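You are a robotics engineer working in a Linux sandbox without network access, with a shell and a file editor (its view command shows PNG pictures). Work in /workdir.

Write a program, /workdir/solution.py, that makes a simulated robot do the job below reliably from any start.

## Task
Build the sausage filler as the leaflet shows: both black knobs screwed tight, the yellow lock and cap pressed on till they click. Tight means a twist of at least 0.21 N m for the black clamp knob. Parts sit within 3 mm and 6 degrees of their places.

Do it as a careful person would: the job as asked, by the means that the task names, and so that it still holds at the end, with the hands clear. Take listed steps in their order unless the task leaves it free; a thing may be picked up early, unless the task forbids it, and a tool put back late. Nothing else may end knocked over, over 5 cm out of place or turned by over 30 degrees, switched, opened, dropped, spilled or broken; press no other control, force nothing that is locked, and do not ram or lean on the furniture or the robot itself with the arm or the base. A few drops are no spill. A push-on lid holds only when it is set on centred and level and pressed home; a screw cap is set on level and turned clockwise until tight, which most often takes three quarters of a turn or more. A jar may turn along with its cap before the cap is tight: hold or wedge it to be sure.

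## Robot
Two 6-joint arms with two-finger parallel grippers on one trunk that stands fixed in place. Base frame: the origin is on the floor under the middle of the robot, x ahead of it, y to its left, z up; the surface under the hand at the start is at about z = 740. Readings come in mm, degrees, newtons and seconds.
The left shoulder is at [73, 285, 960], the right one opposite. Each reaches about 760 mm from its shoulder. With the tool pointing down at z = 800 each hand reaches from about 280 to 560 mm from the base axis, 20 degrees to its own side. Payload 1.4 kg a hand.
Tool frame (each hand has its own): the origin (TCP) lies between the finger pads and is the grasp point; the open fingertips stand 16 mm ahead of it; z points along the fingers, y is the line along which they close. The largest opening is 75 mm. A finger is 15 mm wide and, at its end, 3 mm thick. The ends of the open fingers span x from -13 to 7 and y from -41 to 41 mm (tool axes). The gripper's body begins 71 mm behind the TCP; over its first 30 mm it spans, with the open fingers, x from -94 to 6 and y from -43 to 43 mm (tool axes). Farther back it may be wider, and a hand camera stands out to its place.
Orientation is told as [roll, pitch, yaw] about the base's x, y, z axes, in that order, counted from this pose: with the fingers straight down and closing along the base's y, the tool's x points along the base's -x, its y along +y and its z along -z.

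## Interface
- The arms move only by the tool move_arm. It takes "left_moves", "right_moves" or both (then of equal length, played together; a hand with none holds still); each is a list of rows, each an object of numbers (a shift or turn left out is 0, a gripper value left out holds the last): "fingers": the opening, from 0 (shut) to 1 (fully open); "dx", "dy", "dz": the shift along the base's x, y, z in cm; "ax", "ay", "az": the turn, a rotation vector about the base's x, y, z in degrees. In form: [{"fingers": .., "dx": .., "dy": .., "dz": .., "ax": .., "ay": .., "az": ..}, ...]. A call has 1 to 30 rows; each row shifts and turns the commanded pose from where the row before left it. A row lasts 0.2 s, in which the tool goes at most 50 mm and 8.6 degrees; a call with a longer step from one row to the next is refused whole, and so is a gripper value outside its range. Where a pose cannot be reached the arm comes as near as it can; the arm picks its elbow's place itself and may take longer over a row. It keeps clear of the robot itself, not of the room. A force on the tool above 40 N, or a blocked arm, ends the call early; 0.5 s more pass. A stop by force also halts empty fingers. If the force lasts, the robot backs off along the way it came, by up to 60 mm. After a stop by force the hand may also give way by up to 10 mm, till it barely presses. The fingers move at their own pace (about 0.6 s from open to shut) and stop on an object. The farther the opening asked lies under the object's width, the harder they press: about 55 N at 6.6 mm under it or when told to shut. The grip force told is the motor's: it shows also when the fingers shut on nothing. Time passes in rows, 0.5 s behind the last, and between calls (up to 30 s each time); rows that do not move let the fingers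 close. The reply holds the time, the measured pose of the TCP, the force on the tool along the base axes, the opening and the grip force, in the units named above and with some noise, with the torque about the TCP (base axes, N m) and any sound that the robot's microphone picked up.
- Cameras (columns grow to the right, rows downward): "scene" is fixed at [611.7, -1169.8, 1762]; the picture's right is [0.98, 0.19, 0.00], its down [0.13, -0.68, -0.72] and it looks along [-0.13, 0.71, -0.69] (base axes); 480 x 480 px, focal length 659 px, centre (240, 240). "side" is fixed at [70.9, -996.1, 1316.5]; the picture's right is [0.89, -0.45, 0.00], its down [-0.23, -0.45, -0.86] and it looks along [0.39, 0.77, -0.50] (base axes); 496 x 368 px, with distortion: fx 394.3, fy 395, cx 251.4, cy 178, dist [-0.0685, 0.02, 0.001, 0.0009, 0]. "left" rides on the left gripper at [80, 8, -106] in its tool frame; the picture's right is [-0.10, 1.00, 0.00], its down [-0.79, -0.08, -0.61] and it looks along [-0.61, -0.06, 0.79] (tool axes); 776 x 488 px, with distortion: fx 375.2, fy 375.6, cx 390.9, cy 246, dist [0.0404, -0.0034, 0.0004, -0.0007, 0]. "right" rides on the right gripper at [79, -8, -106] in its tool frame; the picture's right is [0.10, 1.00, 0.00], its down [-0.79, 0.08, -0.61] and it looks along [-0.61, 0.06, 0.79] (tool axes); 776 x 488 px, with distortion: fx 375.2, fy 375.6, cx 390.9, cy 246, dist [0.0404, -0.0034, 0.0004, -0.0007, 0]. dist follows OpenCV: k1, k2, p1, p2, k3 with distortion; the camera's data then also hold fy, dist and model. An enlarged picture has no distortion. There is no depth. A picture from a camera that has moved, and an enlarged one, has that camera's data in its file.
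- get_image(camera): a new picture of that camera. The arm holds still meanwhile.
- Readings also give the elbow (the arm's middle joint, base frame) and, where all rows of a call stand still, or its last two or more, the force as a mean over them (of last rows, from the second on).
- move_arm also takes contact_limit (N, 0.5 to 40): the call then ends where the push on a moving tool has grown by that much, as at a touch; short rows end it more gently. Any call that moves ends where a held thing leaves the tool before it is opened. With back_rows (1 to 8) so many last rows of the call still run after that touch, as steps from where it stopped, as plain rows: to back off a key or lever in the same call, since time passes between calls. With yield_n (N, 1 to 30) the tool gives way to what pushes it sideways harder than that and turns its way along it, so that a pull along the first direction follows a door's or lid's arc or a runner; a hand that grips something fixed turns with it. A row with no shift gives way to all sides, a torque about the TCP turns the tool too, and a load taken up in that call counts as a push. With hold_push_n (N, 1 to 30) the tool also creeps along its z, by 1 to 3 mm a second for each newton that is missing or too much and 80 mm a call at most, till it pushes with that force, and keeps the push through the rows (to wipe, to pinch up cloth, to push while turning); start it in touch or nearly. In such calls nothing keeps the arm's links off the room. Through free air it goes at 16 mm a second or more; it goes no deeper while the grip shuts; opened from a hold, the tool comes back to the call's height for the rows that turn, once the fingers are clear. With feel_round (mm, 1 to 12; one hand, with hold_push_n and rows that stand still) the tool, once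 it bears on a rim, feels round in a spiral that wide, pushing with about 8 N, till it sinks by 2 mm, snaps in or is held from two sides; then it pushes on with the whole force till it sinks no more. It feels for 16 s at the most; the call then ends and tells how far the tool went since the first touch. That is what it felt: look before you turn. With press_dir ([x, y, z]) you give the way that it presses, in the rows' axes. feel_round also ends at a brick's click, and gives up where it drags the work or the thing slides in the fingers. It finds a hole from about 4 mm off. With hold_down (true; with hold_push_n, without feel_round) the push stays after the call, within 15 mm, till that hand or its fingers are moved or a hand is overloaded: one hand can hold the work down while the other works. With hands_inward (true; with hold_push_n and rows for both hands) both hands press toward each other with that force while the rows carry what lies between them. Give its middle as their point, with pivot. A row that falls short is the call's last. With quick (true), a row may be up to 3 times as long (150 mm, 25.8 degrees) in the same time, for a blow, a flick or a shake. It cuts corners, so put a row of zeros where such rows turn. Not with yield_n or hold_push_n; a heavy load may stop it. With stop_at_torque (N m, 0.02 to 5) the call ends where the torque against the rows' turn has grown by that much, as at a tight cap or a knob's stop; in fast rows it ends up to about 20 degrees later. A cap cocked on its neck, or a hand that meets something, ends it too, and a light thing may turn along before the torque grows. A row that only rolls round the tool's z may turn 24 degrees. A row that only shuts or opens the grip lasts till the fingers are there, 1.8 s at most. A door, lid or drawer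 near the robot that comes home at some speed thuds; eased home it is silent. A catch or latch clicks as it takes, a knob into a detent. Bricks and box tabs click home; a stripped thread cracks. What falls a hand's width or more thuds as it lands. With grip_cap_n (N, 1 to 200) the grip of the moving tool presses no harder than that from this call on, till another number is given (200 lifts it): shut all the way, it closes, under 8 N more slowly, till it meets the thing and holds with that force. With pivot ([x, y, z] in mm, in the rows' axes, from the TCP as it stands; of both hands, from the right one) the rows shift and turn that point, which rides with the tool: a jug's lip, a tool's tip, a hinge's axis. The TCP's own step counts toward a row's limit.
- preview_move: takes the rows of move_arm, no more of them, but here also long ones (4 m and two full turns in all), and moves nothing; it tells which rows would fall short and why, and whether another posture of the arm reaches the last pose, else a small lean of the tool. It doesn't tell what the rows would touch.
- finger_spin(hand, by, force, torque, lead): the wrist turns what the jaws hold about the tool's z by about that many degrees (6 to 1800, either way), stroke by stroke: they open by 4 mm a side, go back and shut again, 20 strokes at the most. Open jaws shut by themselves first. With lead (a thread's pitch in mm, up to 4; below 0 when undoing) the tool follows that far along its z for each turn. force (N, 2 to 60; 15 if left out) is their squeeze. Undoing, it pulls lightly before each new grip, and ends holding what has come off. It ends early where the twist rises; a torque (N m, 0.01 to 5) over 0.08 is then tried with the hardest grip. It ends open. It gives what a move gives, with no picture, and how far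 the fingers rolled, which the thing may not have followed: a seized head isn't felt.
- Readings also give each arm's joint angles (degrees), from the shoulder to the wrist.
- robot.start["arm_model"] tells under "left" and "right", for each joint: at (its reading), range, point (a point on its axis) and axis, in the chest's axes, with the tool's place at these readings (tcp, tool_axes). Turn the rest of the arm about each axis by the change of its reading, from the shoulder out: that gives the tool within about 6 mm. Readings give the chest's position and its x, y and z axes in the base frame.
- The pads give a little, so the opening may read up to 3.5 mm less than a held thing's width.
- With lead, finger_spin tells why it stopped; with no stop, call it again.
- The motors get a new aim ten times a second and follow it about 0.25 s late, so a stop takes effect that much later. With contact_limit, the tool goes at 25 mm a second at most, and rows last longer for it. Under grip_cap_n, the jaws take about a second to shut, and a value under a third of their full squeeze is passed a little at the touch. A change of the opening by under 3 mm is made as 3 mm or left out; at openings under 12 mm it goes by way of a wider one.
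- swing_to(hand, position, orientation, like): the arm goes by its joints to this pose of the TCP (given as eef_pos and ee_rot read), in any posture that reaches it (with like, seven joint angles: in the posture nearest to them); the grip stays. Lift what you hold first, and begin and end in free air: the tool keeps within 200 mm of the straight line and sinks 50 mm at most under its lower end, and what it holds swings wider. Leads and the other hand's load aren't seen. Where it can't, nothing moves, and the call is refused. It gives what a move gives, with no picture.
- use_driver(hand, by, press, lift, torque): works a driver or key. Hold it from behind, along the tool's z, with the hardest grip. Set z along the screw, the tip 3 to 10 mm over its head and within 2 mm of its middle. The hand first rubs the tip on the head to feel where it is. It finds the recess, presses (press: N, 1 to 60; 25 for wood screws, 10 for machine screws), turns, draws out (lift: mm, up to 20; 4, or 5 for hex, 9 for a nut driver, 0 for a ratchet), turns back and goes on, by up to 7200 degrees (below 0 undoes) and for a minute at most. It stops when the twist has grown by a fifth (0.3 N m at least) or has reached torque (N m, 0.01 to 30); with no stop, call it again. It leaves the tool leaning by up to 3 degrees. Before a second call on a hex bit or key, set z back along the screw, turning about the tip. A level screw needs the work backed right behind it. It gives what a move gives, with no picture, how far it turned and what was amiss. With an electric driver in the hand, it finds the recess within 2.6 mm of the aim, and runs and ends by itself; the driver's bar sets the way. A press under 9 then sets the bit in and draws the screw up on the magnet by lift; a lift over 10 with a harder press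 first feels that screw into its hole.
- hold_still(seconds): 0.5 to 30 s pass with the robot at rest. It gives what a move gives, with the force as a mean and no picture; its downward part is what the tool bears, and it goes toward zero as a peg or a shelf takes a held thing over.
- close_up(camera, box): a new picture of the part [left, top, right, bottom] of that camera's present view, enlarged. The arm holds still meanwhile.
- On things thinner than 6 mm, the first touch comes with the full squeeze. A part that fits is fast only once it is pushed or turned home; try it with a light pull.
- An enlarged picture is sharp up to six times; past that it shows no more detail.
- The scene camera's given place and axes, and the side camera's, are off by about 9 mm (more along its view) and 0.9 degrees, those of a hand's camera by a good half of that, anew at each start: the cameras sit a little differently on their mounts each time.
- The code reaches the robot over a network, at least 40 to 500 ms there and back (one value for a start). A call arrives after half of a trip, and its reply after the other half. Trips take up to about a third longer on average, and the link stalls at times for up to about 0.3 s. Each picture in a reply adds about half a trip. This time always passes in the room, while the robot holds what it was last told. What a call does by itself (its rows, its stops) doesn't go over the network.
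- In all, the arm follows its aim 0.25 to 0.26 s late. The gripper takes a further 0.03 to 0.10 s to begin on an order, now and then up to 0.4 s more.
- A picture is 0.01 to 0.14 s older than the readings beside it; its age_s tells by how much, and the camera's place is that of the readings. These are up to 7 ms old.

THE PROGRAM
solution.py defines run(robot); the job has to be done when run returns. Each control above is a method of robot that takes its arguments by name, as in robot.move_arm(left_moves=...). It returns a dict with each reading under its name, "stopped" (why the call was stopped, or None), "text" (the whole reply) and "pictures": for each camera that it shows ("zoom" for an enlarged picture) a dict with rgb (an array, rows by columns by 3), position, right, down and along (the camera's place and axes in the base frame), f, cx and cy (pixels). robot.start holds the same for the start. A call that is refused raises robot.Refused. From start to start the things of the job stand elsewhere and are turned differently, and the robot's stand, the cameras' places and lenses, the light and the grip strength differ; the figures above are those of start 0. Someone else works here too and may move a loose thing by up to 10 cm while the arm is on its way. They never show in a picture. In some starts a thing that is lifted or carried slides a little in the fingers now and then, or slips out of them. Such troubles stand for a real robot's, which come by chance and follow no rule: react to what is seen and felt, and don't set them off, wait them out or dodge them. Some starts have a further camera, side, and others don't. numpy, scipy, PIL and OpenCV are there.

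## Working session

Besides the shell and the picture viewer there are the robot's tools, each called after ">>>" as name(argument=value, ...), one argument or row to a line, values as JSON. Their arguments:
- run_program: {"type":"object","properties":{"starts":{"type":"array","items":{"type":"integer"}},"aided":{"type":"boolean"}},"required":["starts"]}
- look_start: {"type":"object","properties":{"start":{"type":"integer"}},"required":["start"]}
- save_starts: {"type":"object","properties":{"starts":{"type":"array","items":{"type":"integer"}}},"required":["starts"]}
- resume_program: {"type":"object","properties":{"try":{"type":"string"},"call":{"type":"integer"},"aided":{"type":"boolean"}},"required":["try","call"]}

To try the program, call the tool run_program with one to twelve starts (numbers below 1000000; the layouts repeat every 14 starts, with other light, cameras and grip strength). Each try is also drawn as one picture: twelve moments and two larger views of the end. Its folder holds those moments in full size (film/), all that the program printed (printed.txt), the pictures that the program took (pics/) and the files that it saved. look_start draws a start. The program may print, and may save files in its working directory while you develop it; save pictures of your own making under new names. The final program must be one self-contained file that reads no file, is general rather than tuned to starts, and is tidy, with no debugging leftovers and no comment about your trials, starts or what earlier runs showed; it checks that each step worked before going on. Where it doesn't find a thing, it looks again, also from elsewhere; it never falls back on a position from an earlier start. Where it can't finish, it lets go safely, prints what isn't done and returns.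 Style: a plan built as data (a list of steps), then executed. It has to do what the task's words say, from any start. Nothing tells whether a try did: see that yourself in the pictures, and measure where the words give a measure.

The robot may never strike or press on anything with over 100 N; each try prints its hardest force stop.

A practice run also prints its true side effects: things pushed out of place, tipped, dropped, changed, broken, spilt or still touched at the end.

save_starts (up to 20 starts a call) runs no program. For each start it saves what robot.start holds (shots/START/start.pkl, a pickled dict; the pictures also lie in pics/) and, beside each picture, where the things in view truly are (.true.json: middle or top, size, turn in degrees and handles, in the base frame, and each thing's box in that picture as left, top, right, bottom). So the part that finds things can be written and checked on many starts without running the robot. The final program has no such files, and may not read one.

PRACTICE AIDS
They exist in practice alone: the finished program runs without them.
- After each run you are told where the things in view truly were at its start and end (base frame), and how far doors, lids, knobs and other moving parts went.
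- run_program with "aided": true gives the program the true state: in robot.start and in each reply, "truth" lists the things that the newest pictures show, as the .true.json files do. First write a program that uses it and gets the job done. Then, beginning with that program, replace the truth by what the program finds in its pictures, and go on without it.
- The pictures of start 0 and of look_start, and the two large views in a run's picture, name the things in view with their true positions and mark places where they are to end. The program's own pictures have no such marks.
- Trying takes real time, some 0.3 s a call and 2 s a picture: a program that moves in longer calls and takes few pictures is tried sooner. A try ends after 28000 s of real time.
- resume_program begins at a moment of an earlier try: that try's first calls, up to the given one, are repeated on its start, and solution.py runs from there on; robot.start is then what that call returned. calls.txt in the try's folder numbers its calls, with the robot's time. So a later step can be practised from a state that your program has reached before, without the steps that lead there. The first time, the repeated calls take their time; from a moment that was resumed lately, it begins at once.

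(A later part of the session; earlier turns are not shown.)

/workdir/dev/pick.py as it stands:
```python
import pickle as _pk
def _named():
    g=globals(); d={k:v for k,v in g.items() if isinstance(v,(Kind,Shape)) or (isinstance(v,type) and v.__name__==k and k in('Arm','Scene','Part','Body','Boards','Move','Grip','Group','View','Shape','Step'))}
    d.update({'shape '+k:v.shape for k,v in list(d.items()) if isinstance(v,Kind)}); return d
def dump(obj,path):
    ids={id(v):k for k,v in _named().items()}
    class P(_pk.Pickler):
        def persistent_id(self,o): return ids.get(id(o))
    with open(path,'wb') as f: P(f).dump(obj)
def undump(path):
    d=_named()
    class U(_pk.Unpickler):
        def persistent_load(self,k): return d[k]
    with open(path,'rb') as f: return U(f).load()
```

```bash
cd /workdir && sed -n 290,400p src/l_planning.py; cat src/n_plan.py; ls runs/049_start75/film; cat dev/cases.py | head -120
```

```text
def seating_costs(arm, grips, seats, rise, obstacles):
    """How awkward it is to set a part on one of these seats with each grip, or after a change to the best one."""
    costs = [grip.cost + next((row[k] for k in np.argsort(row)[:4] if row[k] < 20
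                               and has_room(arm, seats[k] @ grip.tool, freed(grip), rise, obstacles)), 20)
             for grip, row in zip(grips, hold_costs(arm, [grip.tool for grip in grips], seats, rise))]
    return np.minimum(costs, min(costs) + 8)


def plan_parking(arms, scene, part, taken, obstacles, stage):
    """A way to lay a part on a free spot from where it can be brought to its seat, or at least be taken again."""
    kind, later = part.kind, scene.obstacles(part)
    then = [*scene.obstacles(part, scene.base, *scene.built), *stage.filler]
    holds = {arm: [] for arm in arms}
    for arm, grip, cost in itertools.islice(takers(arms, part, obstacles), 24):
        holds[arm].append((grip.tool, cost))
    fine = [grip for grip in kind.grips if (part.toppled or not grip.rough) and grip.skew is None]
    seating = {arm: seating_costs(arm, fine, stage.seat @ kind.symmetry, stage.rise, then) for arm in arms}
    choices = []
    for cost, place in parking_places(scene, part, taken)[:250 * any(holds.values())]:
        poses = place @ kind.symmetry[::len(kind.symmetry) // 8 + 1]
        there = min((hold_costs(arm, tools, poses, HOVER).min(1) + costs).min()
                    for arm in arms if holds[arm] for tools, costs in [zip(*holds[arm])])
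        if np.isfinite(there):
            onward = min((hold_costs(arm, [grip.tool for grip in fine], poses, HOVER).min(1) + seating[arm]).min() for arm in arms)
            choices.append((cost + there + onward + norm((place - part.at)[:3, 3]) / 400, Part(kind, place)))
    choices = [parked for cost, parked in sorted(choices, key=lambda choice: choice[0])[:12] if np.isfinite(cost)]
    tests = [lambda parked: plan_move(arms, parked, stage.seat, stage.rise, then, then, effort=120),
             lambda parked: any(takers([min(arms, key=lambda arm: seating[arm].min())], parked, then)),
             lambda parked: any(takers(arms, parked, then))]
    moves = (test(parked) and plan_move(arms, part, parked.at, HOVER, obstacles, later, True)
             for test in tests for parked in choices)
    return next(filter(None, moves), None)


# ---------------------------------------------------------------- choosing how to press and to turn

def press_poses(top, tilts=(8, 14, 20, 27, 35)):
    """The poses at which the shut fingertips stand on a point."""
    return np.array([pinch(top, heading, tilt, 0.3) for heading in range(0, 360, 10) for tilt in tilts])


def press_costs(arm, tools):
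    """The strain of pressing down from these poses; it grows with the load on the soft wrist."""
    joints = arm.solve(tools)
    bend = np.linalg.norm(arm.give(np.nan_to_num(joints), -UP, (0, 0, 16))[..., 3:], axis=-1)
    return strain(arm, joints) + strain(arm, arm.solve(shift(z=15) @ tools)) / 2 + (bend / 0.2) ** 2


def plan_press(arms, top, obstacles, gap=0):
    """The arm and the tool's pose for pressing down on a point, or on both sides of it."""
    tools = press_poses(top)
    options = [(cost, arm, tool) for arm in arms for cost, tool in zip(press_costs(arm, tools), tools) if np.isfinite(cost)]
    for _, arm, tool in sorted(options, key=lambda option: option[0]):
        if has_room(arm, tool, gap, 15, obstacles):
            return arm, tool
    raise Setback("no hand has the room to press")


def plan_strokes(arms, seat, obstacles):
    """The arm and the tool's poses, 5 degrees apart, for a long and easy clockwise stroke on a knob."""
    options = []
    for arm, grip in itertools.product(arms, [grip for grip in KNOB.grips if not grip.rough]):
        outward = shift(*seat[:3, 3]) @ turn("z", bearing(seat[:3, 3] - arm.shoulder))
        tools = np.array([outward @ turn("z", angle) @ grip.tool for angle in range(100, -101, -5)])
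        joints = arm.solve(tools)
        costs = np.where(headroom(joints) > 5, strain(arm, joints), np.inf)
        costs[clearance(arm, np.nan_to_num(joints), grip.opening, obstacles) < 1] = np.inf
        options += [(costs[first:last].max() + grip.cost + 60 / (last - first - 3), arm, tools[first:last])
                    for first, last in itertools.combinations(range(len(tools) + 1), 2) if last - first > 8]
    cost, arm, tools = min(options, key=lambda option: option[0])
    if np.isinf(cost):
        raise Setback("no hand can turn the knob")
    return arm, tools


# ---------------------------------------------------------------- choosing where the base goes

PLATE = np.vstack([np.c_[spaced(-95, 95, 12), np.full(17, y)] for y in (-70, -5, 60)]
                  + [np.c_[np.full(12, x), spaced(-70, 60, 12)] for x in (-95, 95)])
SWAY = 95.0


def placed(states, points):
    """Points of the base on the table for states (x, y, yaw) of the base."""
    return np.asarray(points, float) @ turns(2, states[..., 2])[..., :2, :2].swapaxes(-1, -2) + states[..., None, :2]


def state_pose(states):
    poses = np.zeros(states.shape[:-1] + (4, 4))
    poses[..., :3, :3], poses[..., :2, 3], poses[..., 2:, 3] = turns(2, states[..., 2]), states[..., :2], (TABLE, 1)
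    return poses


def drawn(states, rods, pulls, steps=12):
    """The states that the base passes when one of its rods is drawn straight across the table."""
    passed = []
    for _ in range(steps):
        lever = rods[:, None] * ROD_X * turns(2, states[:, 2])[:, :2, 0]
        across = lever[:, ::-1] * (-1, 1)
        spin = (across * pulls).sum(1) / steps / (SWAY ** 2 + ROD_X ** 2)
        states = states + np.c_[pulls / steps - spin[:, None] * across, np.degrees(spin)]
        passed.append(states)
    return np.array(passed)


@dataclass
class Need:
    """Ways to do an awkward step: the tool's poses on the base, low and lifted, the fingers' gaps and the costs."""
    tools: np.ndarray
    gaps: np.ndarray


# ---------------------------------------------------------------- the plan

@dataclass(eq=False)
class Step:
    """A step of the leaflet: a part and its seat on the base.

    Heights over the seat: where the part has to find its way into an opening (which a host may have), where it
    stops till it is pressed or screwed home, and how far it drops when the fingers cannot follow it down.
    """
    action: str
    kind: Kind = None
    seat: np.ndarray = None
    entries: tuple = ()
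    hosts: tuple = ()
    stop: float = 0.0
    drop: float = 0.0

    def __str__(self):
        return self.action.replace("_", " ") + (f" ({self.kind.name})" if self.kind else "")

    @property
    def release(self):
        return max(self.stop + self.drop, 2.5)


PLAN = [
    Step("survey"),
    Step("place_base"),
    Step("clear_bench"),
    Step("fit_part", NOZZLE, NOZZLE_SEAT, (44,)),
    Step("fit_part", LOCK, LOCK_SEAT, (7,), stop=2.0),
    Step("press", LOCK, LOCK_SEAT),
    Step("fit_part", RING, shift(z=CUP_FLOOR), (15.5,), drop=15.5),
    Step("fit_part", BARREL, shift(z=CUP_FLOOR + 4), (8,)),
    Step("fit_part", PISTON, shift(z=CUP_FLOOR + 4), (110,), (BARREL,)),
    Step("fit_part", BRIDGE, shift(z=169.2), (69, 43, 34), (PISTON, PISTON)),
    Step("fit_part", WASHER, shift(ROD_X, 0, 179), (24,)),
    Step("fit_part", WASHER, shift(-ROD_X, 0, 179), (24,)),
    Step("fit_part", KNOB, KNOB_SEATS[0], (20,), stop=8.0),
    Step("tighten", KNOB, KNOB_SEATS[0]),
    Step("fit_part", KNOB, KNOB_SEATS[1], (20,), stop=8.0),
    Step("tighten", KNOB, KNOB_SEATS[1]),
    Step("fit_part", WHEEL, shift(z=212), (26, 14), (PISTON, PISTON)),
    Step("fit_part", CAP, CAP_SEAT, (12,), (PISTON,), 3.0),
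    Step("press", CAP, CAP_SEAT),
    Step("rest"),
]


def run(robot):
    builder = Builder(robot)
    for k, step in enumerate(PLAN):
        if not builder.do(step):
            builder.give_up()
            print("Not done:", ", ".join(map(str, PLAN[k:])))
            return
    print("The sausage filler is built.")
00_0s.png
01_45s.png
02_127s.png
03_223s.png
04_324s.png
05_516s.png
06_713s.png
07_1085s.png
08_1269s.png
09_1491s.png
10_1843s.png
11_2057s.png
# cases.py name [glob of runs] [-v] [kind] : re-runs recorded perception cases with the current src
exec(open('/workdir/dev/off.py').read()); exec(open('/workdir/dev/pick.py').read())
np.set_printoptions(precision=1, suppress=True, linewidth=200)
_stems = {}
def stems_of(run):
    if run not in _stems:
        calls = [int(l.split()[0]) for l in open(run + '/calls.txt') if l.split()[-1] in ('get_image', 'close_up')]
        files = sorted((f[:-4] for f in glob.glob(run + '/pics/*.png') if '/000_' not in f), key=lambda f: int(f.split('/')[-1].split('_')[0]))
        _stems[run] = dict(zip(calls[-len(files):], files))
    return _stems[run]
class FakeRig(Rig):
    def __init__(s, arms, stems): s.arms, s.pics, s.used = arms, [loadpic(f) for f in stems], set()
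    def picture(s, arm, points=None):
        eye = (chain(arm.side, arm.reading)[0] @ arm.told_mount)[:3, 3]
        own = [k for k, p in enumerate(s.pics) if norm(np.array(p['position']) - eye) < 8]
        k = next((k for k in own if k not in s.used), own[-1]); s.used.add(k)
        arm.locate(camera_pose(s.pics[k]) @ inverse(arm.told_mount)); return s.pics[k]
LAST = {}
_fit = fit
def fit(views, bodies, others=(), reaches=(3, 1.5, 0.7)):
    r = _fit(views, bodies, others, reaches); LAST['fit'] = (views, bodies, others, r); LAST['n'] = LAST.get('n', 0) + 1; return r
_refit = refit
def refit(views, body, others, *a, **k):
    r = _refit(views, body, others, *a, **k); LAST['fit'] = (views, [body], others, [r]); LAST.setdefault('refits', []).append(r); return r
def load_case(f):
    run, n = f.split('/cases/')[0], int(f.split('/')[-1][:4])
    arms, S, watcher, args = undump(f); T = pickle.load(open(f[:-4] + '.true', 'rb'))
    b = Builder.__new__(Builder); b.arms, b.scene, b.watcher = arms, S, watcher
    for p in S.parts: p.shape = p.kind.shape
    b.rig = FakeRig(arms, [s for c, s in stems_of(run).items() if n < c <= T['last']])
    LAST.clear(); return b, args, T
def case_files(name, runs='04*'): return sorted(f for f in glob.glob('/workdir/runs/%s/cases/*_%s.pkl' % (runs, name)) if os.path.exists(f[:-4] + '.true') and f.split('/')[-1][5:-4] == name)
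def tag(f): return f.split('/')[-3].replace('_start', '/') + ':' + f.split('/')[-1][:4]
def show(out='/tmp/m.png', scale=.85):
    views, bodies, others, r = LAST['fit']; sheet([cv2.resize(overlay(v, bodies, others, gain=1.2), (776, 488)) for v in views], 2, out, scale)
def pmap(f, items):
    import multiprocessing as mp
    with mp.get_context('fork').Pool(2) as p: return p.map(f, items, 1)
def one_compare(f):
    b, args, T = load_case(f); part = args[1]; t0 = time.process_time(); _b = borne_out; S = []; globals()['borne_out'] = lambda *s: (S.append(s), _b(*s))[1]; ok = b.compare(*args); globals()['borne_out'] = _b; r = (S[part is args[0].held:] + LAST['fit'][3])[:2]
    e = carry(inverse(b.scene.base.at), part.middle) - carry(inverse(T['base']), T['abs']) if T['abs'] is not None and T['base'] is not None else np.full(3, np.nan)
    if part.kind is KNOB: e = e - (0, 0, 2)
    return dict(f=f, kind=part.kind.name, held=part is args[0].held, ok=ok, e=e, sup=r, base=between(T['base'], b.scene.base.at)[[0, 1, 2, 5]] if T['base'] is not None else None, cpu=time.process_time() - t0, tilt=(round(lean(part.at), 1), T['tilt']))
def one_sight(f):
    b, args, T = load_case(f); arm, part = args[:2]; e0 = part.middle - T['abs'] if T['abs'] is not None else np.zeros(3)
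    t0 = time.process_time(); ok = b.sight(arm, part, args[-1])
    return dict(f=f, kind=part.kind.name, reach=args[-1], ok=ok, e0=e0, e=part.middle - T['abs'] if T['abs'] is not None else np.zeros(3), sup=LAST['refits'], tilt=180 - lean(arm.tool), yaw=(round(bearing(part.at[:, 0])), T['yaw']), cpu=time.process_time() - t0)
def one_held(f):
    b, args, T = load_case(f); arm = args[0]; part = arm.held; e0 = part.middle - T['abs'] if T['abs'] is not None else np.zeros(3); g0 = arm.grip
    ok = b.sight_held(*args[:2])
    return dict(f=f, kind=part.kind.name, ok=ok, e0=e0, e=part.middle - T['abs'] if T['abs'] is not None else np.zeros(3), sup=LAST['refits'], move=between(g0, arm.grip))
def sups(r): return ' '.join('%.2f/%d' % x for x in r)
```

View /workdir/runs/049_start75/pics/980_zoom.png

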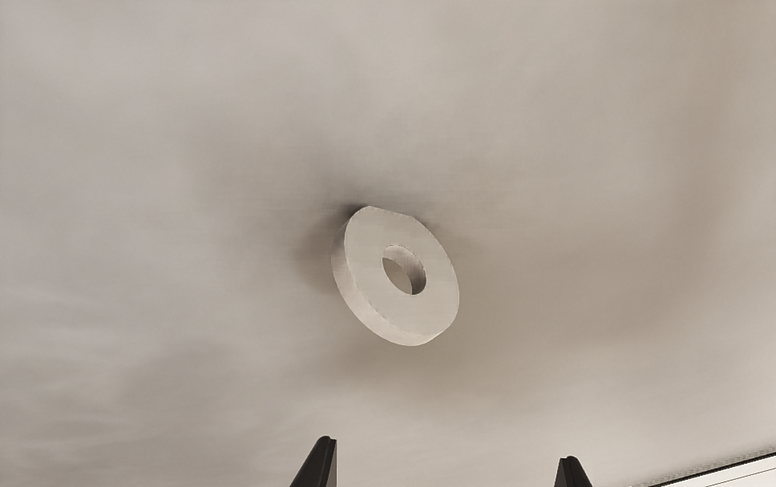

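```bash
cd /workdir && for d in runs/04[3-9]*; do n=$(grep -c "slipped\|not in the fingers" $d/printed.txt); [ $n -gt 0 ] && echo "$d: $(grep "slipped\|not in the fingers" $d/printed.txt | sed 's/Setback: the //; s/ has slipped from the fingers.//' | tr '\n' ';') $(tail -1 $d/printed.txt | cut -c1-50)"; done; ls -d runs/04[3-9]* | wc -l; cat src/i_rig.py; cat src/e_arm.py | sed -n 95,236p
```

```text
runs/043_start35: 384 the red bridge; calls 1011 clock 2105 cpu 234
runs/043_start39: 324 the piston;398 the red bridge; calls 544 clock 1190 cpu 258
runs/046_start52: 390 the piston; calls 701 clock 1352 cpu 251
runs/048_start60: 308 the blue ring; calls 1166 clock 2337 cpu 273
runs/048_start65: 1059 the hand wheel; calls 1190 clock 2655 cpu 270
runs/048_start66: 463 the red bridge; calls 1228 clock 2744 cpu 310
runs/048_start68: 478 the red bridge; calls 1087 clock 2534 cpu 280
runs/049_start75: washer; Not done: fit part (washer), fit part (black knob)
runs/049_start76: red bridge;hand wheel; Not done: fit part (piston), fit part (red bridge)
runs/049_start81: black knob; Not done: fit part (black knob), tighten (black kn
52


# ---------------------------------------------------------------- the robot's controls

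class Rig:
    """The robot with both arms, driven by joint paths."""

    def __init__(self, robot):
        self.robot = robot
        self.arms = [Arm(name, robot.start) for name in ("left", "right")]
        self.clicked = False

    def other(self, arm):
        return self.arms[arm is self.arms[0]]

    def call(self, control, moving, **arguments):
        """Runs a control and takes in its readings. Tells whether it ran to its end."""
        reply = getattr(self.robot, control)(**arguments)
        ended = not reply["stopped"] and not re.search("commanded pose is now|out of reach", reply["text"])
        for arm in self.arms:
            arm.read(reply, arm in moving and not ended)
        self.clicked |= bool(re.search("heard:.*(click|snap)", reply["text"]))
        for arm in moving:
            if arm.held and "left the tool" in reply["text"]:
                raise Setback(f"the {arm.held.kind.name} has slipped from the fingers")
        return ended

    def regain(self, arm):
        """Sets the arm's aim anew: it drifts near the joints' limits, and after a stop it is known only roughly."""
        told = chain(arm.side, arm.aim)[0] @ FINGERS_DOWN
        with contextlib.suppress(self.robot.Refused):
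            arm.astray = not self.call("swing_to", [arm], hand=arm.name, position=told[:3, 3].tolist(),
                                       orientation=Rotation.from_matrix(told[:3, :3]).as_euler("xyz", degrees=True).tolist(),
                                       like=np.insert(arm.aim, 2, 0).tolist())

    def send(self, aims, rest=0, **options):
        """Leads arms through their aims together and lets them rest for some rows."""
        rows = {arm: arm.rows(path) for arm, path in aims.items()}
        count = max(map(len, rows.values())) + rest
        for arm, path in aims.items():
            rows[arm] += [{}] * (count - len(rows[arm]))
            arm.aim = path[-1]
        return all(self.call("move_arm", aims, **{arm.name + "_moves": rows[arm][k:k + 30] for arm in aims}, **options)
                   for k in range(0, count, 30))

    def follow(self, paths, pace=35.0, rest=3, free=True, force=(0, 0, 0), **options):
        """Leads arms along joint paths; free tells that they touch nothing."""
        spread = paced([arm.side for arm in paths], list(paths.values()), pace)
        ended = self.send({arm: arm.aims(path, force) for arm, path in zip(paths, spread)}, rest, **options)
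        for arm in paths:
            if free and not arm.astray:
                arm.learn()
        return ended

    def swing(self, goals, rest=3):
        """Leads arms together straight to these joint angles."""
        return self.follow({arm: np.linspace(arm.joints, goal, 40) for arm, goal in goals.items()}, rest=rest)

    def fingers(self, arm, gap, **options):
        row = {"fingers": float(np.clip(gap / WIDEST, 0, 1))}
        return self.call("move_arm", [arm], **{arm.name + "_moves": [row]}, **options)

    def picture(self, arm, points=None):
        """A picture of the hand's camera, enlarged as far as it still holds these points."""
        zoom = 1.0
        if points is not None:
            local = carry(inverse(arm.tool @ arm.mount), points)
            focal, centre, size = arm.lens
            pixels = (local[:, :2] / np.maximum(local[:, 2:], 20) * focal + centre).clip(0, size)
            zoom = min(5.0, (size / (np.ptp(pixels, axis=0) + 30)).min())
        if zoom < 1.25:
            picture = self.robot.get_image(camera=arm.name)["pictures"][arm.name]
        else:
            half = size / zoom / 2
            middle = ((pixels.min(0) + pixels.max(0)) / 2).clip(half, size - half)
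            picture = self.robot.close_up(camera=arm.name, box=np.r_[middle - half, middle + half].tolist())["pictures"]["zoom"]
        arm.locate(camera_pose(picture) @ inverse(arm.told_mount))
        return picture

    def look(self, arm, points=None):
        picture = self.picture(arm, points)
        return arm.view(picture)
        self.lag, self.doubt = USUAL_LAG.copy(), np.tile(np.diag([0.15, 0.025, 0.025, 0.15]) ** 2, (6, 1, 1))
        self.held = self.grip = self.aim = self.push = None
        self.read(start, True)
        picture = start["pictures"][name]
        self.mount = self.seen_mount = self.told_mount = inverse(chain(self.side, self.reading)[0]) @ camera_pose(picture)
        self.lens = picture["f"], np.array([picture["cx"], picture["cy"]]), np.array(picture["rgb"].shape[1::-1], float)

    def read(self, reply, reset):
        rotation = Rotation.from_euler("xyz", reply[self.name + "_ee_rot"], degrees=True).as_matrix()
        self.reading = np.delete(np.array(reply[self.name + "_joint angles"], float), 2)
        self.opening = float(reply[self.name + "_gripper_width"])
        self.force = np.array(reply[self.name + "_force"], float)
        self.torque = np.array(reply[self.name + "_ft_torque"], float)
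        self.locate(pose(rotation, reply[self.name + "_eef_pos"]) @ FINGERS_DOWN, reset)

    def locate(self, told_tool, reset=False):
        reading = solve(self.side, told_tool)
        if np.isfinite(reading).all():
            self.reading = reading
        if reset:
            self.aim, self.push, self.astray = self.reading.copy(), np.zeros(6), True
        self.sensed = self.reading + BACKLASH * np.clip((self.reading - self.aim + self.push) / (0.8 * PLAY), -1, 1)
        if self.held is not None:
            self.held.at = self.tool @ self.grip

    def hold(self, part, at):
        """Takes the part to be in the fingers at that pose, turned about a round part's axis as before."""
        if part.kind.symmetry is ROUND:
            at = at @ turn("z", bearing((inverse(at) @ part.at)[:, 0]))
        self.held, self.grip, part.at = part, inverse(self.tool) @ at, at

    @property
    def joints(self):
        return self.sensed + self.offsets

    @property
    def tool(self):
        return self.tools(self.joints)

    def tools(self, joints):
        return self.root @ chain(self.side, joints)[0]

    def solve(self, tools):
        return solve(self.side, inverse(self.root) @ tools)

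    def reach(self, tools):
        """The joint angles for poses that the tool has to take."""
        joints = self.solve(tools)
        if headroom(joints).min() < -1.5:
            raise Setback(f"the {self.name} hand cannot reach there")
        return joints

    def posture(self, swing, radius, tilt, twist=0.0, height=990.0):
        """The joints for a hand in the arm's own plane, turned about its axis by the twist."""
        spot = self.shoulder * (1, 1, 0) + carry(turn("z", swing), (radius, 0, height))
        return solve(self.side, hand_at(spot, swing, tilt) @ turn("z", -twist))

    def hand(self):
        """The fingers and the palm as bodies."""
        tool, gap = self.tool, shift(0, self.opening / 2)
        return [Body(BLADE, tool @ gap), Body(BLADE, tool @ OTHER_FINGER @ gap), Body(PALM, tool)]

    def view(self, picture):
        view = View(picture, Body(None, self.tool @ self.mount))
        view.screen(self.hand())
        return view

    def rates(self, joints, point):
        """How a point given in the tool's axes moves with each joint, in mm a degree."""
        moved = self.tools(joints[..., None, :] + NUDGES)
        places = moved[..., :3, :3] @ point + moved[..., :3, 3]
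        return (places[..., 1:, :] - places[..., :1, :]) / 0.01

    def give(self, joints, force, point=(0, 0, 0)):
        """How far the aim must lie beyond the joints for the tool to push with that force."""
        torques = (self.rates(joints, np.array(point, float)) @ np.asarray(force, float)[..., None])[..., 0]
        return torques * np.degrees(1) ** 2 / 1000 / STIFFNESS

    def aims(self, path, force=(0, 0, 0)):
        """The aims that draw the joints along a path in spite of their friction, their load and a force to exert."""
        pushes = self.give(path, force, (0, 0, 0) if self.held is None else self.grip[:3, 3])
        if self.held is not None:
            pushes += self.give(path, self.held.kind.weight * UP, carry(self.grip, self.held.kind.centre))
        pushes = self.push + np.minimum(np.arange(1, len(path) + 1) / min(len(path), 3), 1)[:, None] * (pushes - self.push)
        moves = np.diff(np.vstack([self.joints, path]), axis=0)
        down, up = ((self.lag_terms(path, way) * self.lag).sum(-1) + way * BACKLASH for way in (-1, 1))
        lead = (self.aim - self.push + self.offsets - self.joints).clip(down[0] - 0.2, up[0] + 0.2)
        done, out = np.zeros(6), []
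        for k, move in enumerate(moves):
            done = np.where(done * move < 0, 0, done) + move
            lead = np.where(done > 0.08, up[k], np.where(done < -0.08, down[k], lead))
            out.append(path[k] - self.offsets + lead)
        self.driven, self.push = np.sign(done) * (np.abs(done) > 0.08), pushes[-1]
        return np.array(out) + pushes

    def lag_terms(self, joints, way):
        """What a joint's lag is made of when it is driven that way: friction, friction under load, sag and bias."""
        tools, places = chain(self.side, joints[..., None, :] + NUDGES)
        energy = places[..., 2] @ (0, 9, 9, 3.5, 0) + 10 * (tools[..., 2, :] @ (-44, 0, -110, 1))
        load = (energy[..., :1] - energy[..., 1:]) / 0.01 * np.degrees(1) ** 2 / 1000 / STIFFNESS
        return np.stack(np.broadcast_arrays(way, way * np.abs(load), load, 1), -1)

    def learn(self):
        """Learns from what the joints that were just driven through free air fell short by."""
        terms = self.lag_terms(self.joints, self.driven)
        usual, bound = (terms * USUAL_LAG).sum(1), 0.55 + 0.05 * np.abs(terms[:, 2])
        short = np.clip(self.aim - self.push - self.reading, usual - bound, usual + bound)
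        for k in np.flatnonzero(self.driven):
            spread = self.doubt[k] @ terms[k]
            gain = spread / (terms[k] @ spread + 0.2 ** 2)
            self.lag[k] += gain * (short[k] - terms[k] @ self.lag[k])
            self.doubt[k] += np.diag([0.05, 0, 0, 0.06]) ** 2 - np.outer(gain, spread)

    def rows(self, aims):
        """The rows that lead through these aims, split where a step would be too long."""
        rows, tools = [], chain(self.side, np.vstack([self.aim, aims]))[0]
        for a, b in zip(tools, tools[1:]):
            step = between(a, b) * (0.1, 0.1, 0.1, 1, 1, 1)
            count = int(max(norm(step[:3]) / 4.9, norm(step[3:]) / 8.5)) + 1
            rows += [dict(zip(("dx", "dy", "dz", "ax", "ay", "az"), (step / count).tolist()))] * count
        return rows


def paced(side, paths, pace):
    """Spreads joint paths of equal length over rows, with a soft start and end; pace is in mm a row."""
    costs = []
    for arm_side, path in zip(side, paths):
        tools = chain(arm_side, path)[0]
        steps = np.array([between(a, b) for a, b in zip(tools, tools[1:])])
        costs += [np.linalg.norm(steps[:, :3], axis=1), 6.5 * np.linalg.norm(steps[:, 3:], axis=1),
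                  5.0 * np.abs(np.diff(path, axis=0)).max(1)]
    covered = np.r_[0, np.cumsum(np.max(costs, 0) + 1e-9)]
    count = int(np.ceil(covered[-1] / pace))
    speeds = np.r_[0.35, 0.7, np.ones(count - 2), 0.7, 0.35] if count > 2 else np.ones(max(count, 1))
    marks = np.cumsum(speeds) / speeds.sum() * covered[-1]
    return [np.stack([np.interp(marks, covered, column) for column in path.T], 1) for path in paths]


def joined(*corners):
    """A fine path through joint angles."""
    parts = [np.linspace(a, b, int(np.abs(b - a).max() / 2) + 2)[1:] for a, b in zip(corners, corners[1:])]
    return np.vstack([corners[0], *parts])
```

View /workdir/runs/049_start81/film.png

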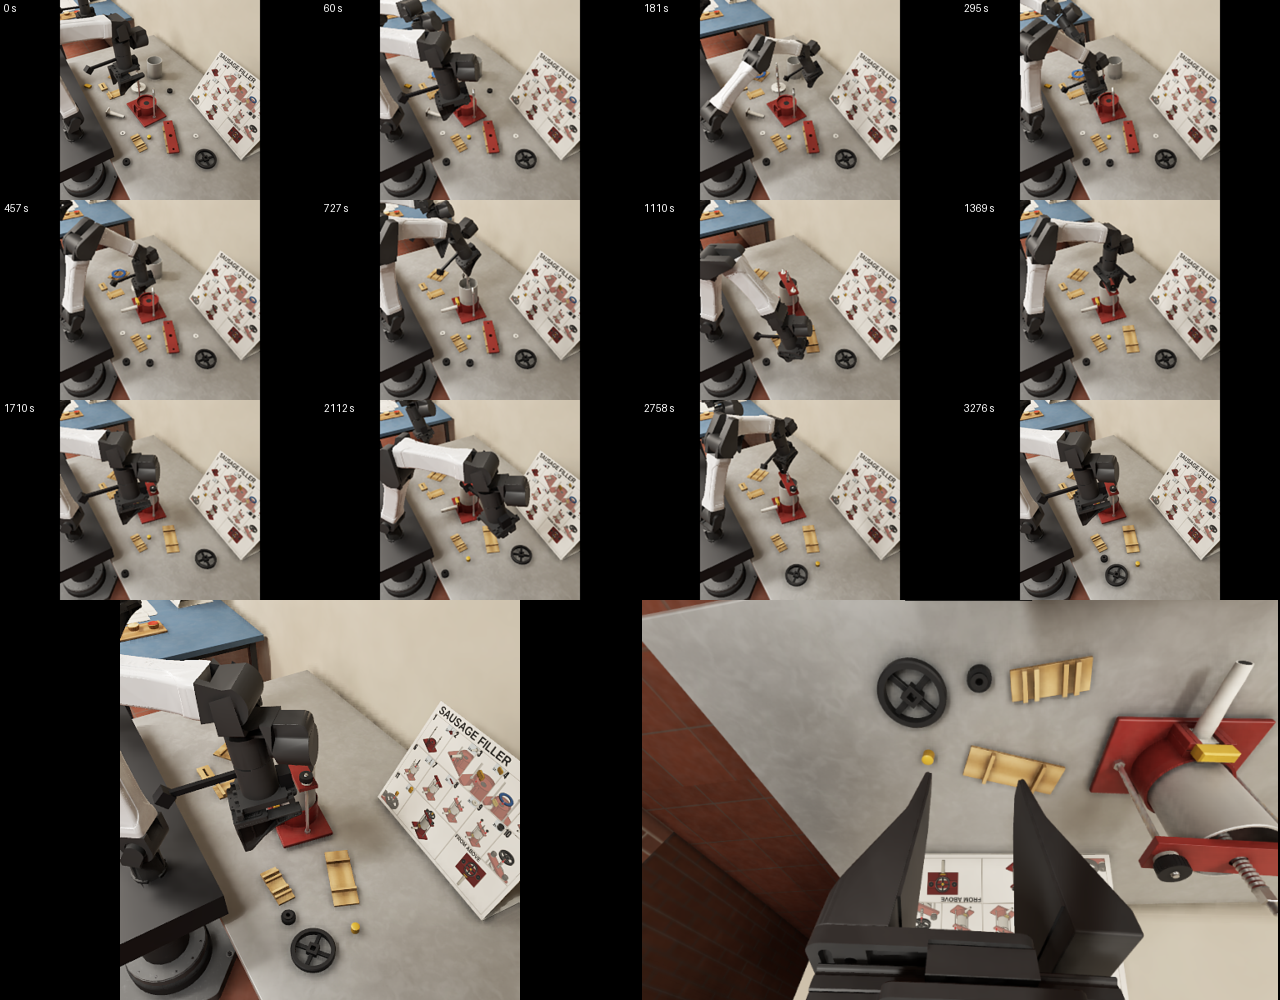

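```bash
cd /workdir && tail -130 runs/049_start77/calls.txt | awk '{printf "%s:%s:%s ", $1,int($2),substr($4,1,5)}'; echo; ls runs/049_start77/pics | tail -30 | tr '\n' ' '
```

```text
558:1044:close 559:1047:get_i 560:1047:close 561:1047:get_i 562:1047:close 563:1050:move_ 564:1053:move_ 565:1054:move_ 566:1055:move_ 567:1058:move_ 568:1063:move_ 569:1064:swing 570:1068:move_ 571:1069:swing 572:1070:move_ 573:1074:move_ 574:1074:get_i 575:1074:get_i 576:1079:move_ 577:1079:get_i 578:1079:get_i 579:1082:move_ 580:1082:get_i 581:1083:get_i 582:1086:move_ 583:1087:get_i 584:1087:get_i 585:1091:move_ 586:1091:get_i 587:1091:get_i 588:1094:move_ 589:1094:get_i 590:1094:get_i 591:1099:move_ 592:1099:get_i 593:1099:get_i 594:1103:move_ 595:1113:move_ 596:1117:move_ 597:1118:swing 598:1123:move_ 599:1124:swing 600:1124:get_i 601:1124:close 602:1126:get_i 603:1126:close 604:1129:get_i 605:1129:close 606:1130:get_i 607:1130:close 608:1132:get_i 609:1132:close 610:1132:get_i 611:1132:close 612:1134:get_i 613:1134:get_i 614:1134:close 615:1134:get_i 616:1135:close 617:1137:get_i 618:1137:close 619:1137:get_i 620:1137:close 621:1140:move_ 622:1143:move_ 623:1144:move_ 624:1145:move_ 625:1148:move_ 626:1153:move_ 627:1154:swing 628:1158:move_ 629:1159:swing 630:1160:move_ 631:1164:move_ 632:1164:get_i 633:1164:get_i 634:1169:move_ 635:1169:get_i 636:1169:get_i 637:1172:move_ 638:1172:get_i 639:1172:get_i 640:1176:move_ 641:1176:get_i 642:1176:get_i 643:1180:move_ 644:1180:get_i 645:1181:get_i 646:1183:move_ 647:1183:get_i 648:1184:get_i 649:1189:move_ 650:1189:get_i 651:1189:get_i 652:1193:move_ 653:1197:move_ 654:1201:move_ 655:1202:swing 656:1208:move_ 657:1209:swing 658:1209:get_i 659:1209:close 660:1209:get_i 661:1209:close 662:1212:get_i 663:1213:close 664:1213:get_i 665:1213:close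 666:1217:get_i 667:1217:close 668:1218:get_i 669:1218:close 670:1219:get_i 671:1219:get_i 672:1219:close 673:1219:get_i 674:1220:close 675:1223:get_i 676:1224:close 677:1224:get_i 678:1224:close 679:1226:move_ 680:1229:move_ 681:1231:move_ 682:1232:move_ 683:1235:move_ 684:1240:move_ 685:1241:swing 686:1245:move_ 687:1246:swing 
717_left.json 717_left.png 718_zoom.json 718_zoom.png 719_right.json 719_right.png 720_zoom.json 720_zoom.png 721_left.json 721_left.png 722_zoom.json 722_zoom.png 723_right.json 723_right.png 724_right.json 724_right.png 725_zoom.json 725_zoom.png 727_left.json 727_left.png 728_zoom.json 728_zoom.png 729_right.json 729_right.png 730_zoom.json 730_zoom.png 731_left.json 731_left.png 732_zoom.json 732_zoom.png 
```

View /workdir/runs/049_start77/film.png

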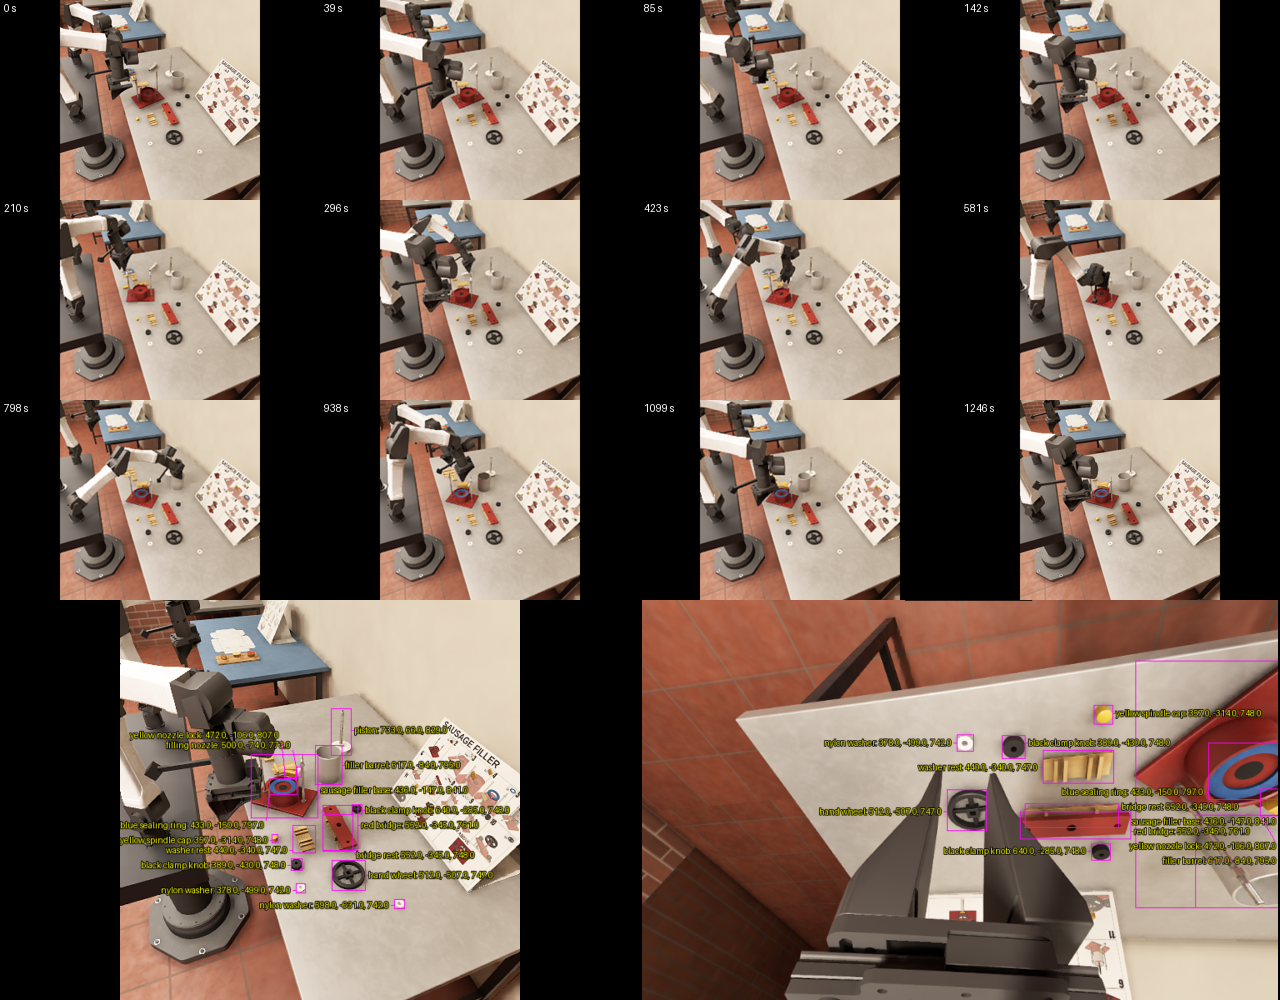

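```bash
cd /workdir && cat dev/off.py | head -70; cat dev/harness.py
```

```text
# offline helpers
import glob, json, pickle, os, sys, time
for f in sorted(glob.glob('/workdir/src/[a-y]_*.py')): exec(compile(open(f).read(),f,'exec'))
np.set_printoptions(precision=2, suppress=True, linewidth=170)
from PIL import Image
def loadpic(stem):
    p=json.load(open(stem+'.json')); p['rgb']=np.array(Image.open(stem+'.png').convert('RGB')); return p
def overlay(view,bodies,others=(),scale=1,rot=True,gain=1.0,box=None):
    im=cv2.resize(np.clip((np.exp(view.tone)-25)*float(gain),0,255).astype(np.uint8),None,fx=scale,fy=scale,interpolation=cv2.INTER_CUBIC)
    for b in bodies:
        t=Trace(view,b,(*bodies,*others))
        if len(t.contours)==0: continue
        for u,v in (t.project()[1]+0.5)*scale-0.5: cv2.circle(im,(int(u*16),int(v*16)),16,(0,255,0),-1,cv2.LINE_AA,4)
    if box is not None: im=im[int(box[1]*scale):int(box[3]*scale),int(box[0]*scale):int(box[2]*scale)]
    return im[::-1,::-1] if rot else im
def sheet(ims,cols=2,out='/tmp/m.png',scale=1):
    w=max(i.shape[1] for i in ims);h=max(i.shape[0] for i in ims)
    W=Image.new('RGB',(w*cols,h*((len(ims)+cols-1)//cols)))
    for k,i in enumerate(ims): W.paste(Image.fromarray(np.ascontiguousarray(i)),((k%cols)*w,(k//cols)*h))
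    if scale!=1: W=W.resize((int(W.width*scale),int(W.height*scale)),Image.LANCZOS)
    W.save(out)
def dimfit(make,d,keys,pairs,free,reaches=(2,1,0.6,0.4),others=()):
    """pairs: list of (view, body); all bodies get shape make(d); free: bodies with slack"""
    from scipy.optimize import least_squares
    for reach in reaches:
        sh=make(d); tr=[]
        for v,b in pairs:
            b.shape=sh; t=Trace(v,b,(b,*others)); t.eye=carry(inverse(b.at),v.eye); allc=sh.contours(t.eye)
            t.mask=v.sees(carry(b.at,allc[:,:3]),(b,*others))
            if t.mask.sum()<4: continue
            t.search(reach); _,miss,_,w=t.misfit(0.5*reach); _,px,_,n=t.project()
            t.n=n; t.e=px+n*(miss*t.scale)[:,None]; t.w=np.sqrt(w); tr.append(t)
        a0=[b.at for b in free]; x0=np.array([d[k] for k in keys],float); nf=6*len(free)
        sl=np.concatenate([b.slack for b in free])
        def res(x):
            for i,b in enumerate(free): b.at=nudged(a0[i],x[6*i:6*i+6])
            dd=dict(d); dd.update(zip(keys,x[nf:])); s=make(dd); r=[0.3*x[:nf]/sl,0.05*(x[nf:]-x0)]
            for t in tr:
                c=s.contours(t.eye)
                if len(c)!=len(t.mask): r.append(np.zeros(len(t.w))); continue
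                c=c[t.mask]
                r.append(t.w*((t.view.project(carry(t.body.at,c[:,:3]))[0]-t.e)*t.n).sum(1))
            return np.concatenate(r)
        s=least_squares(res,np.r_[np.zeros(nf),x0],loss='soft_l1',f_scale=0.7,diff_step=None,max_nfev=8); r=res(s.x)
        d.update(zip(keys,s.x[nf:].tolist()))
    for v,b in pairs: b.shape=make(d)
    print({k:round(d[k],2) for k in keys},'rms px %.2f'%np.sqrt(np.mean(r**2)))

def load_run(path):
    D=pickle.load(open(path+'/log.pkl','rb')); arms={}
    for l in D['log']:
        if l['h'] not in arms:
            a=arms[l['h']]=Arm.__new__(Arm); a.name=l['h']; a.side=1 if l['h']=='left' else -1; a.offsets=np.zeros(6); a.root=np.eye(4); a.mount=a.seen_mount=l['mount']; a.opening=l['opening']; a.held=None
    return D,arms
def mkview(arms,l):
    a=arms[l['h']]; a.sensed=l['sensed']; a.opening=l['opening']; return a.view(l['pic'])

def load_cal(st):
    D,arms=load_run(f'runs/012_start{st}'); c,B=pickle.load(open('dev/cal012.pkl','rb'))[st]
    for h,a in arms.items(): a.offsets,a.mount,a.root=c[h]
    return D,arms,B

def load_survey(st):
    import glob as g
    D=pickle.load(open(g.glob(f'/workdir/runs/01[67]_start{st}/survey.pkl')[0],'rb')); arms={}
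    for v in D['arms']:
        a=Arm.__new__(Arm); vars(a).update(v); a.push=np.zeros(6); arms[a.name]=a
    return arms,[(arms[h],q,p) for h,q,p in D['shots']],D['base']
LAYOUTS=pickle.load(open('/workdir/dev/layouts.pkl','rb'))
def nameof(t):


# ================================================================ dev harness
import os, pickle, time, sys, traceback
exec(open('/workdir/dev/pick.py').read())
np.set_printoptions(precision=1, suppress=True, linewidth=200)
LOG = open('log.txt', 'w'); DEPTH = [0]; SPY = [None]
NAMES = {'nozzle': 'filling nozzle', 'yellow lock': 'yellow nozzle lock', 'blue ring': 'blue sealing ring', 'barrel': 'filler barrel',
         'piston': 'piston', 'red bridge': 'red bridge', 'washer': 'nylon washer', 'black knob': 'black clamp knob',
         'hand wheel': 'hand wheel', 'yellow cap': 'yellow spindle cap'}


def log(*a):
    s = SPY[0]
    print('%4d %6.1f %s%s' % (s.n, s.clock, ' ' * DEPTH[0], ' '.join('%.2f' % x if isinstance(x, float) else str(x) for x in a)), file=LOG, flush=True)


class Spy:
    def __init__(self, robot, n):
        self.Refused = robot.Refused
        self._r, self.start, self.n, self.clock, self.truth, self.replies = robot, robot.start, n, robot.start.get('clock', 0.0), None, open('replies.txt', 'w')

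    def watch(self):
        seen = vars(self).setdefault('seen', {})
        for t in self.truth or []:
            old = seen.get(t['name'])
            if old is not None and norm(np.subtract(old, t['centre'])[:2]) > 15 and t['name'] not in ('nylon washer', 'black clamp knob') and max(old[2], t['centre'][2]) - min(old[2], t['centre'][2]) < 3 and abs(old[2] - seen.get('z' + t['name'])) < 3:
                log('MOVED', t['name'], old, t['centre'])
            seen[t['name']] = t['centre']; seen.setdefault('z' + t['name'], t['centre'][2])

    def __getattr__(self, name):
        f = getattr(self._r, name)

        def g(**kw):
            r = f(**kw); self.n += 1; self.clock = r.get('clock', self.clock); self.truth = r.get('truth', self.truth); self.watch()
            if 'left_force' in r:
                opts = {k: v for k, v in kw.items() if 'moves' not in k}
                print(self.n, name, opts, r['text'].split('truth')[0][:1500], file=self.replies, flush=True)
                extra = [l for l in r['text'].split('\n') if l and not l.startswith(('left_', 'right_', 'clock', 'chest', 'truth')) and 'joints allow' not in l and not l.startswith('stops so far')]
                if r['stopped'] or name != 'move_arm' or set(opts) or extra:
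                    log('!', name, opts, ' / '.join(extra)[:400])
            return r
        return g


def true_of(name, near=None):
    c = [t for t in (SPY[0].truth or []) if t['name'] == name]
    return c and min(c, key=lambda t: 0 if near is None else norm(np.array(t['centre']) - near))


def true_base():
    t = true_of('sausage filler base')
    return t and shift(*t['centre'][:2], TABLE) @ turn('z', t['yaw']) @ shift(0, 5)


def tell(self, part):
    """estimate against truth, absolute and relative to the base"""
    t, b = true_of(NAMES[part.kind.name], part.middle), true_base()
    if not t: return 'no truth'
    s = 'err %s' % (part.middle - t['centre'])
    if b is not None and len(b):
        s += ' on base est %s true %s' % (carry(inverse(self.scene.base.at), part.middle), carry(inverse(b), t['centre']))
    return s + ' tilt %.1f/%s yaw %.1f/%.1f' % (lean(part.at), t.get('tilt'), bearing(part.at[:, 0]), t['yaw'])


def rel(self, part):
    t, b = true_of(NAMES[part.kind.name], part.middle), true_base()
    if not t or not len(b): return 'no truth'
    e = carry(inverse(self.scene.base.at), part.middle); u = carry(inverse(b), t['centre'])
    return 'true %s relerr %s base %s tilt %.1f/%s yaw %.1f/%.0f' % (u, e - u, between(b, self.scene.base.at)[[0, 1, 2, 5]], lean(part.at), t.get('tilt'), bearing((inverse(self.scene.base.at) @ part.at)[:, 0]), wrap(t['yaw'] - bearing(b[:, 0])))


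def snap(tag, view, bodies, others=()):
    cv2.imwrite('ov/%04d_%s.jpg' % (SPY[0].n, tag), drawn_on(view, bodies, others))


def drawn_on(view, bodies, others):
    im = np.clip((np.exp(view.tone) - 25) * 1.2, 0, 255).astype(np.uint8)
    for b in bodies:
        t = Trace(view, b, (*bodies, *others))
        for u, v in t.project()[1] if len(t.contours) else ():
            cv2.circle(im, (int(u * 16), int(v * 16)), 16, (0, 255, 0), -1, cv2.LINE_AA, 4)
    os.makedirs('ov', exist_ok=True)
    return im[::-1, ::-1, ::-1]


def brief(x):
    if isinstance(x, Arm): return x.name
    if isinstance(x, Part): return x.kind.name
    if isinstance(x, Step): return '%s %s' % (x.action, x.kind and x.kind.name)
    if isinstance(x, Move): return 'Move(%s tilt %.0f->%.0f cost %.1f%s)' % (x.arm.name, 180 - lean(x.source @ x.grip.tool), 180 - lean(x.goal @ x.grip.tool), x.cost, ' rough' * x.grip.rough)
    if isinstance(x, np.ndarray): return str(x[:3, 3]) if x.shape == (4, 4) else str(x) if x.size < 8 else '.'
    if isinstance(x, (list, dict, Grip)): return '.'
    return '%.2f' % x if isinstance(x, float) else str(x)[:60]


def trace(name, after=None, quiet=False):
    if not hasattr(Builder, name): return
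    f = getattr(Builder, name)

    def g(self, *a, **k):
        head = ' '.join([name, *map(brief, a), *('%s=%s' % (n, brief(v)) for n, v in k.items())])
        if not quiet: log(head)
        DEPTH[0] += 1
        try: r = f(self, *a, **k)
        finally: DEPTH[0] -= 1
        try: more = after(self, *a) if after else ''
        except Exception as e: more = 'TRACE ' + repr(e)
        if quiet or after: log(head if quiet else '=' + name, '->', brief(r), more)
        return r
    setattr(Builder, name, g)


_fit = fit
LAST = {}


def fit(views, bodies, others=(), reaches=(3, 1.5, 0.7)):
    r = _fit(views, bodies, others, reaches); LAST['fit'] = (views, bodies, others, r); return r


_refit = refit


def refit(views, body, others, *a, **k):
    r = _refit(views, body, others, *a, **k); LAST['fit'] = (views, [body], others, [r]); return r


def shown(tag):
    views, bodies, others, r = LAST['fit']; snap(tag, views[-1], bodies, others); return 'sup %.2f/%d' % r[0]


def state(arm): return 'q %s F %s' % (arm.joints.round(), arm.force.round())
def moved(self, arm, tool, *_): return 'miss %s F %s' % (between(arm.tool, tool), arm.force.round())


def base_err(self):
    b = true_base()
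    return 'base err %s' % between(b, self.scene.base.at) if b is not None and len(b) else ''


_learn = Arm.learn
LAG = open('lag.txt', 'w')


def learn(self):
    print(SPY[0].n, self.side, 0 if self.held is None else self.held.kind.weight, *np.r_[self.reading, self.aim - self.reading, self.push, self.driven, (self.lag_terms(self.joints, self.driven) * self.lag).sum(-1), self.moved].round(3), file=LAG, flush=True)
    _learn(self)


Arm.learn = learn
_aims = Arm.aims


def aims(self, path, force=(0, 0, 0)):
    self.moved = path[-1] - self.joints
    return _aims(self, path, force)


Arm.aims = aims
exec(open('/workdir/dev/traces.py').read())


def checkpoint(b, k):
    dump(dict(arms=b.arms, rest={n: v for n, v in vars(b).items() if n not in ('rig', 'arms', 'views', 'troubles')}, k=k), 'state_%d.pkl' % SPY[0].n)
    log('#### checkpoint before step', k, 'cpu %.0f' % time.process_time())


def run(robot):
    first = 0
    spy = SPY[0] = Spy(robot, RESUME[1] if RESUME else 0)
    if RESUME:
        D = undump('/workdir/runs/%s/state_%d.pkl' % RESUME); b = Builder.__new__(Builder); b.rig = Rig.__new__(Rig)
        b.rig.robot, b.rig.clicked = spy, False; b.arms = b.rig.arms = D['arms']; b.watcher = None; b.troubles = Setback, robot.Refused, ValueError, cv2.error; vars(b).update(D['rest']); first = D['k']
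        for a in b.arms:
            a.astray = getattr(a, 'astray', True)
            if not hasattr(a, 'lag'): a.lag, a.doubt = np.c_[PLAY, np.tile((0.055, -0.02, 0), (6, 1))], np.tile(np.diag([0.15, 0.025, 0.025, 0.15]) ** 2, (6, 1, 1))
    else:
        b = Builder(spy)
    try:
        experiment(b, first)
    except Exception as e:
        log('CRASH', traceback.format_exc()[-900:]); print('CRASH', repr(e)[:200]); checkpoint(b, LAST.get('k', first))
    print('calls', spy.n, 'clock %.0f cpu %.0f' % (spy.clock, time.process_time()))


def steps(b, first, last=99):
    for k in range(first, min(len(PLAN), last)):
        LAST['k'] = k
        if not b.do(PLAN[k]):
            log('#### FAILED', str(PLAN[k])); _print('FAILED', PLAN[k]); checkpoint(b, k); return False
        checkpoint(b, k + 1)
    return True


_print = print


def print(*a, **k):
    if a and str(a[0]).startswith('Setback'):
        tb = traceback.extract_tb(sys.exc_info()[2]); log('!!!!', a[0], ' < '.join(f.name for f in tb[::-1] if f.name != 'g'))
        _print(SPY[0].n, a[0][9:70])
    else: _print(*a, **k)
```

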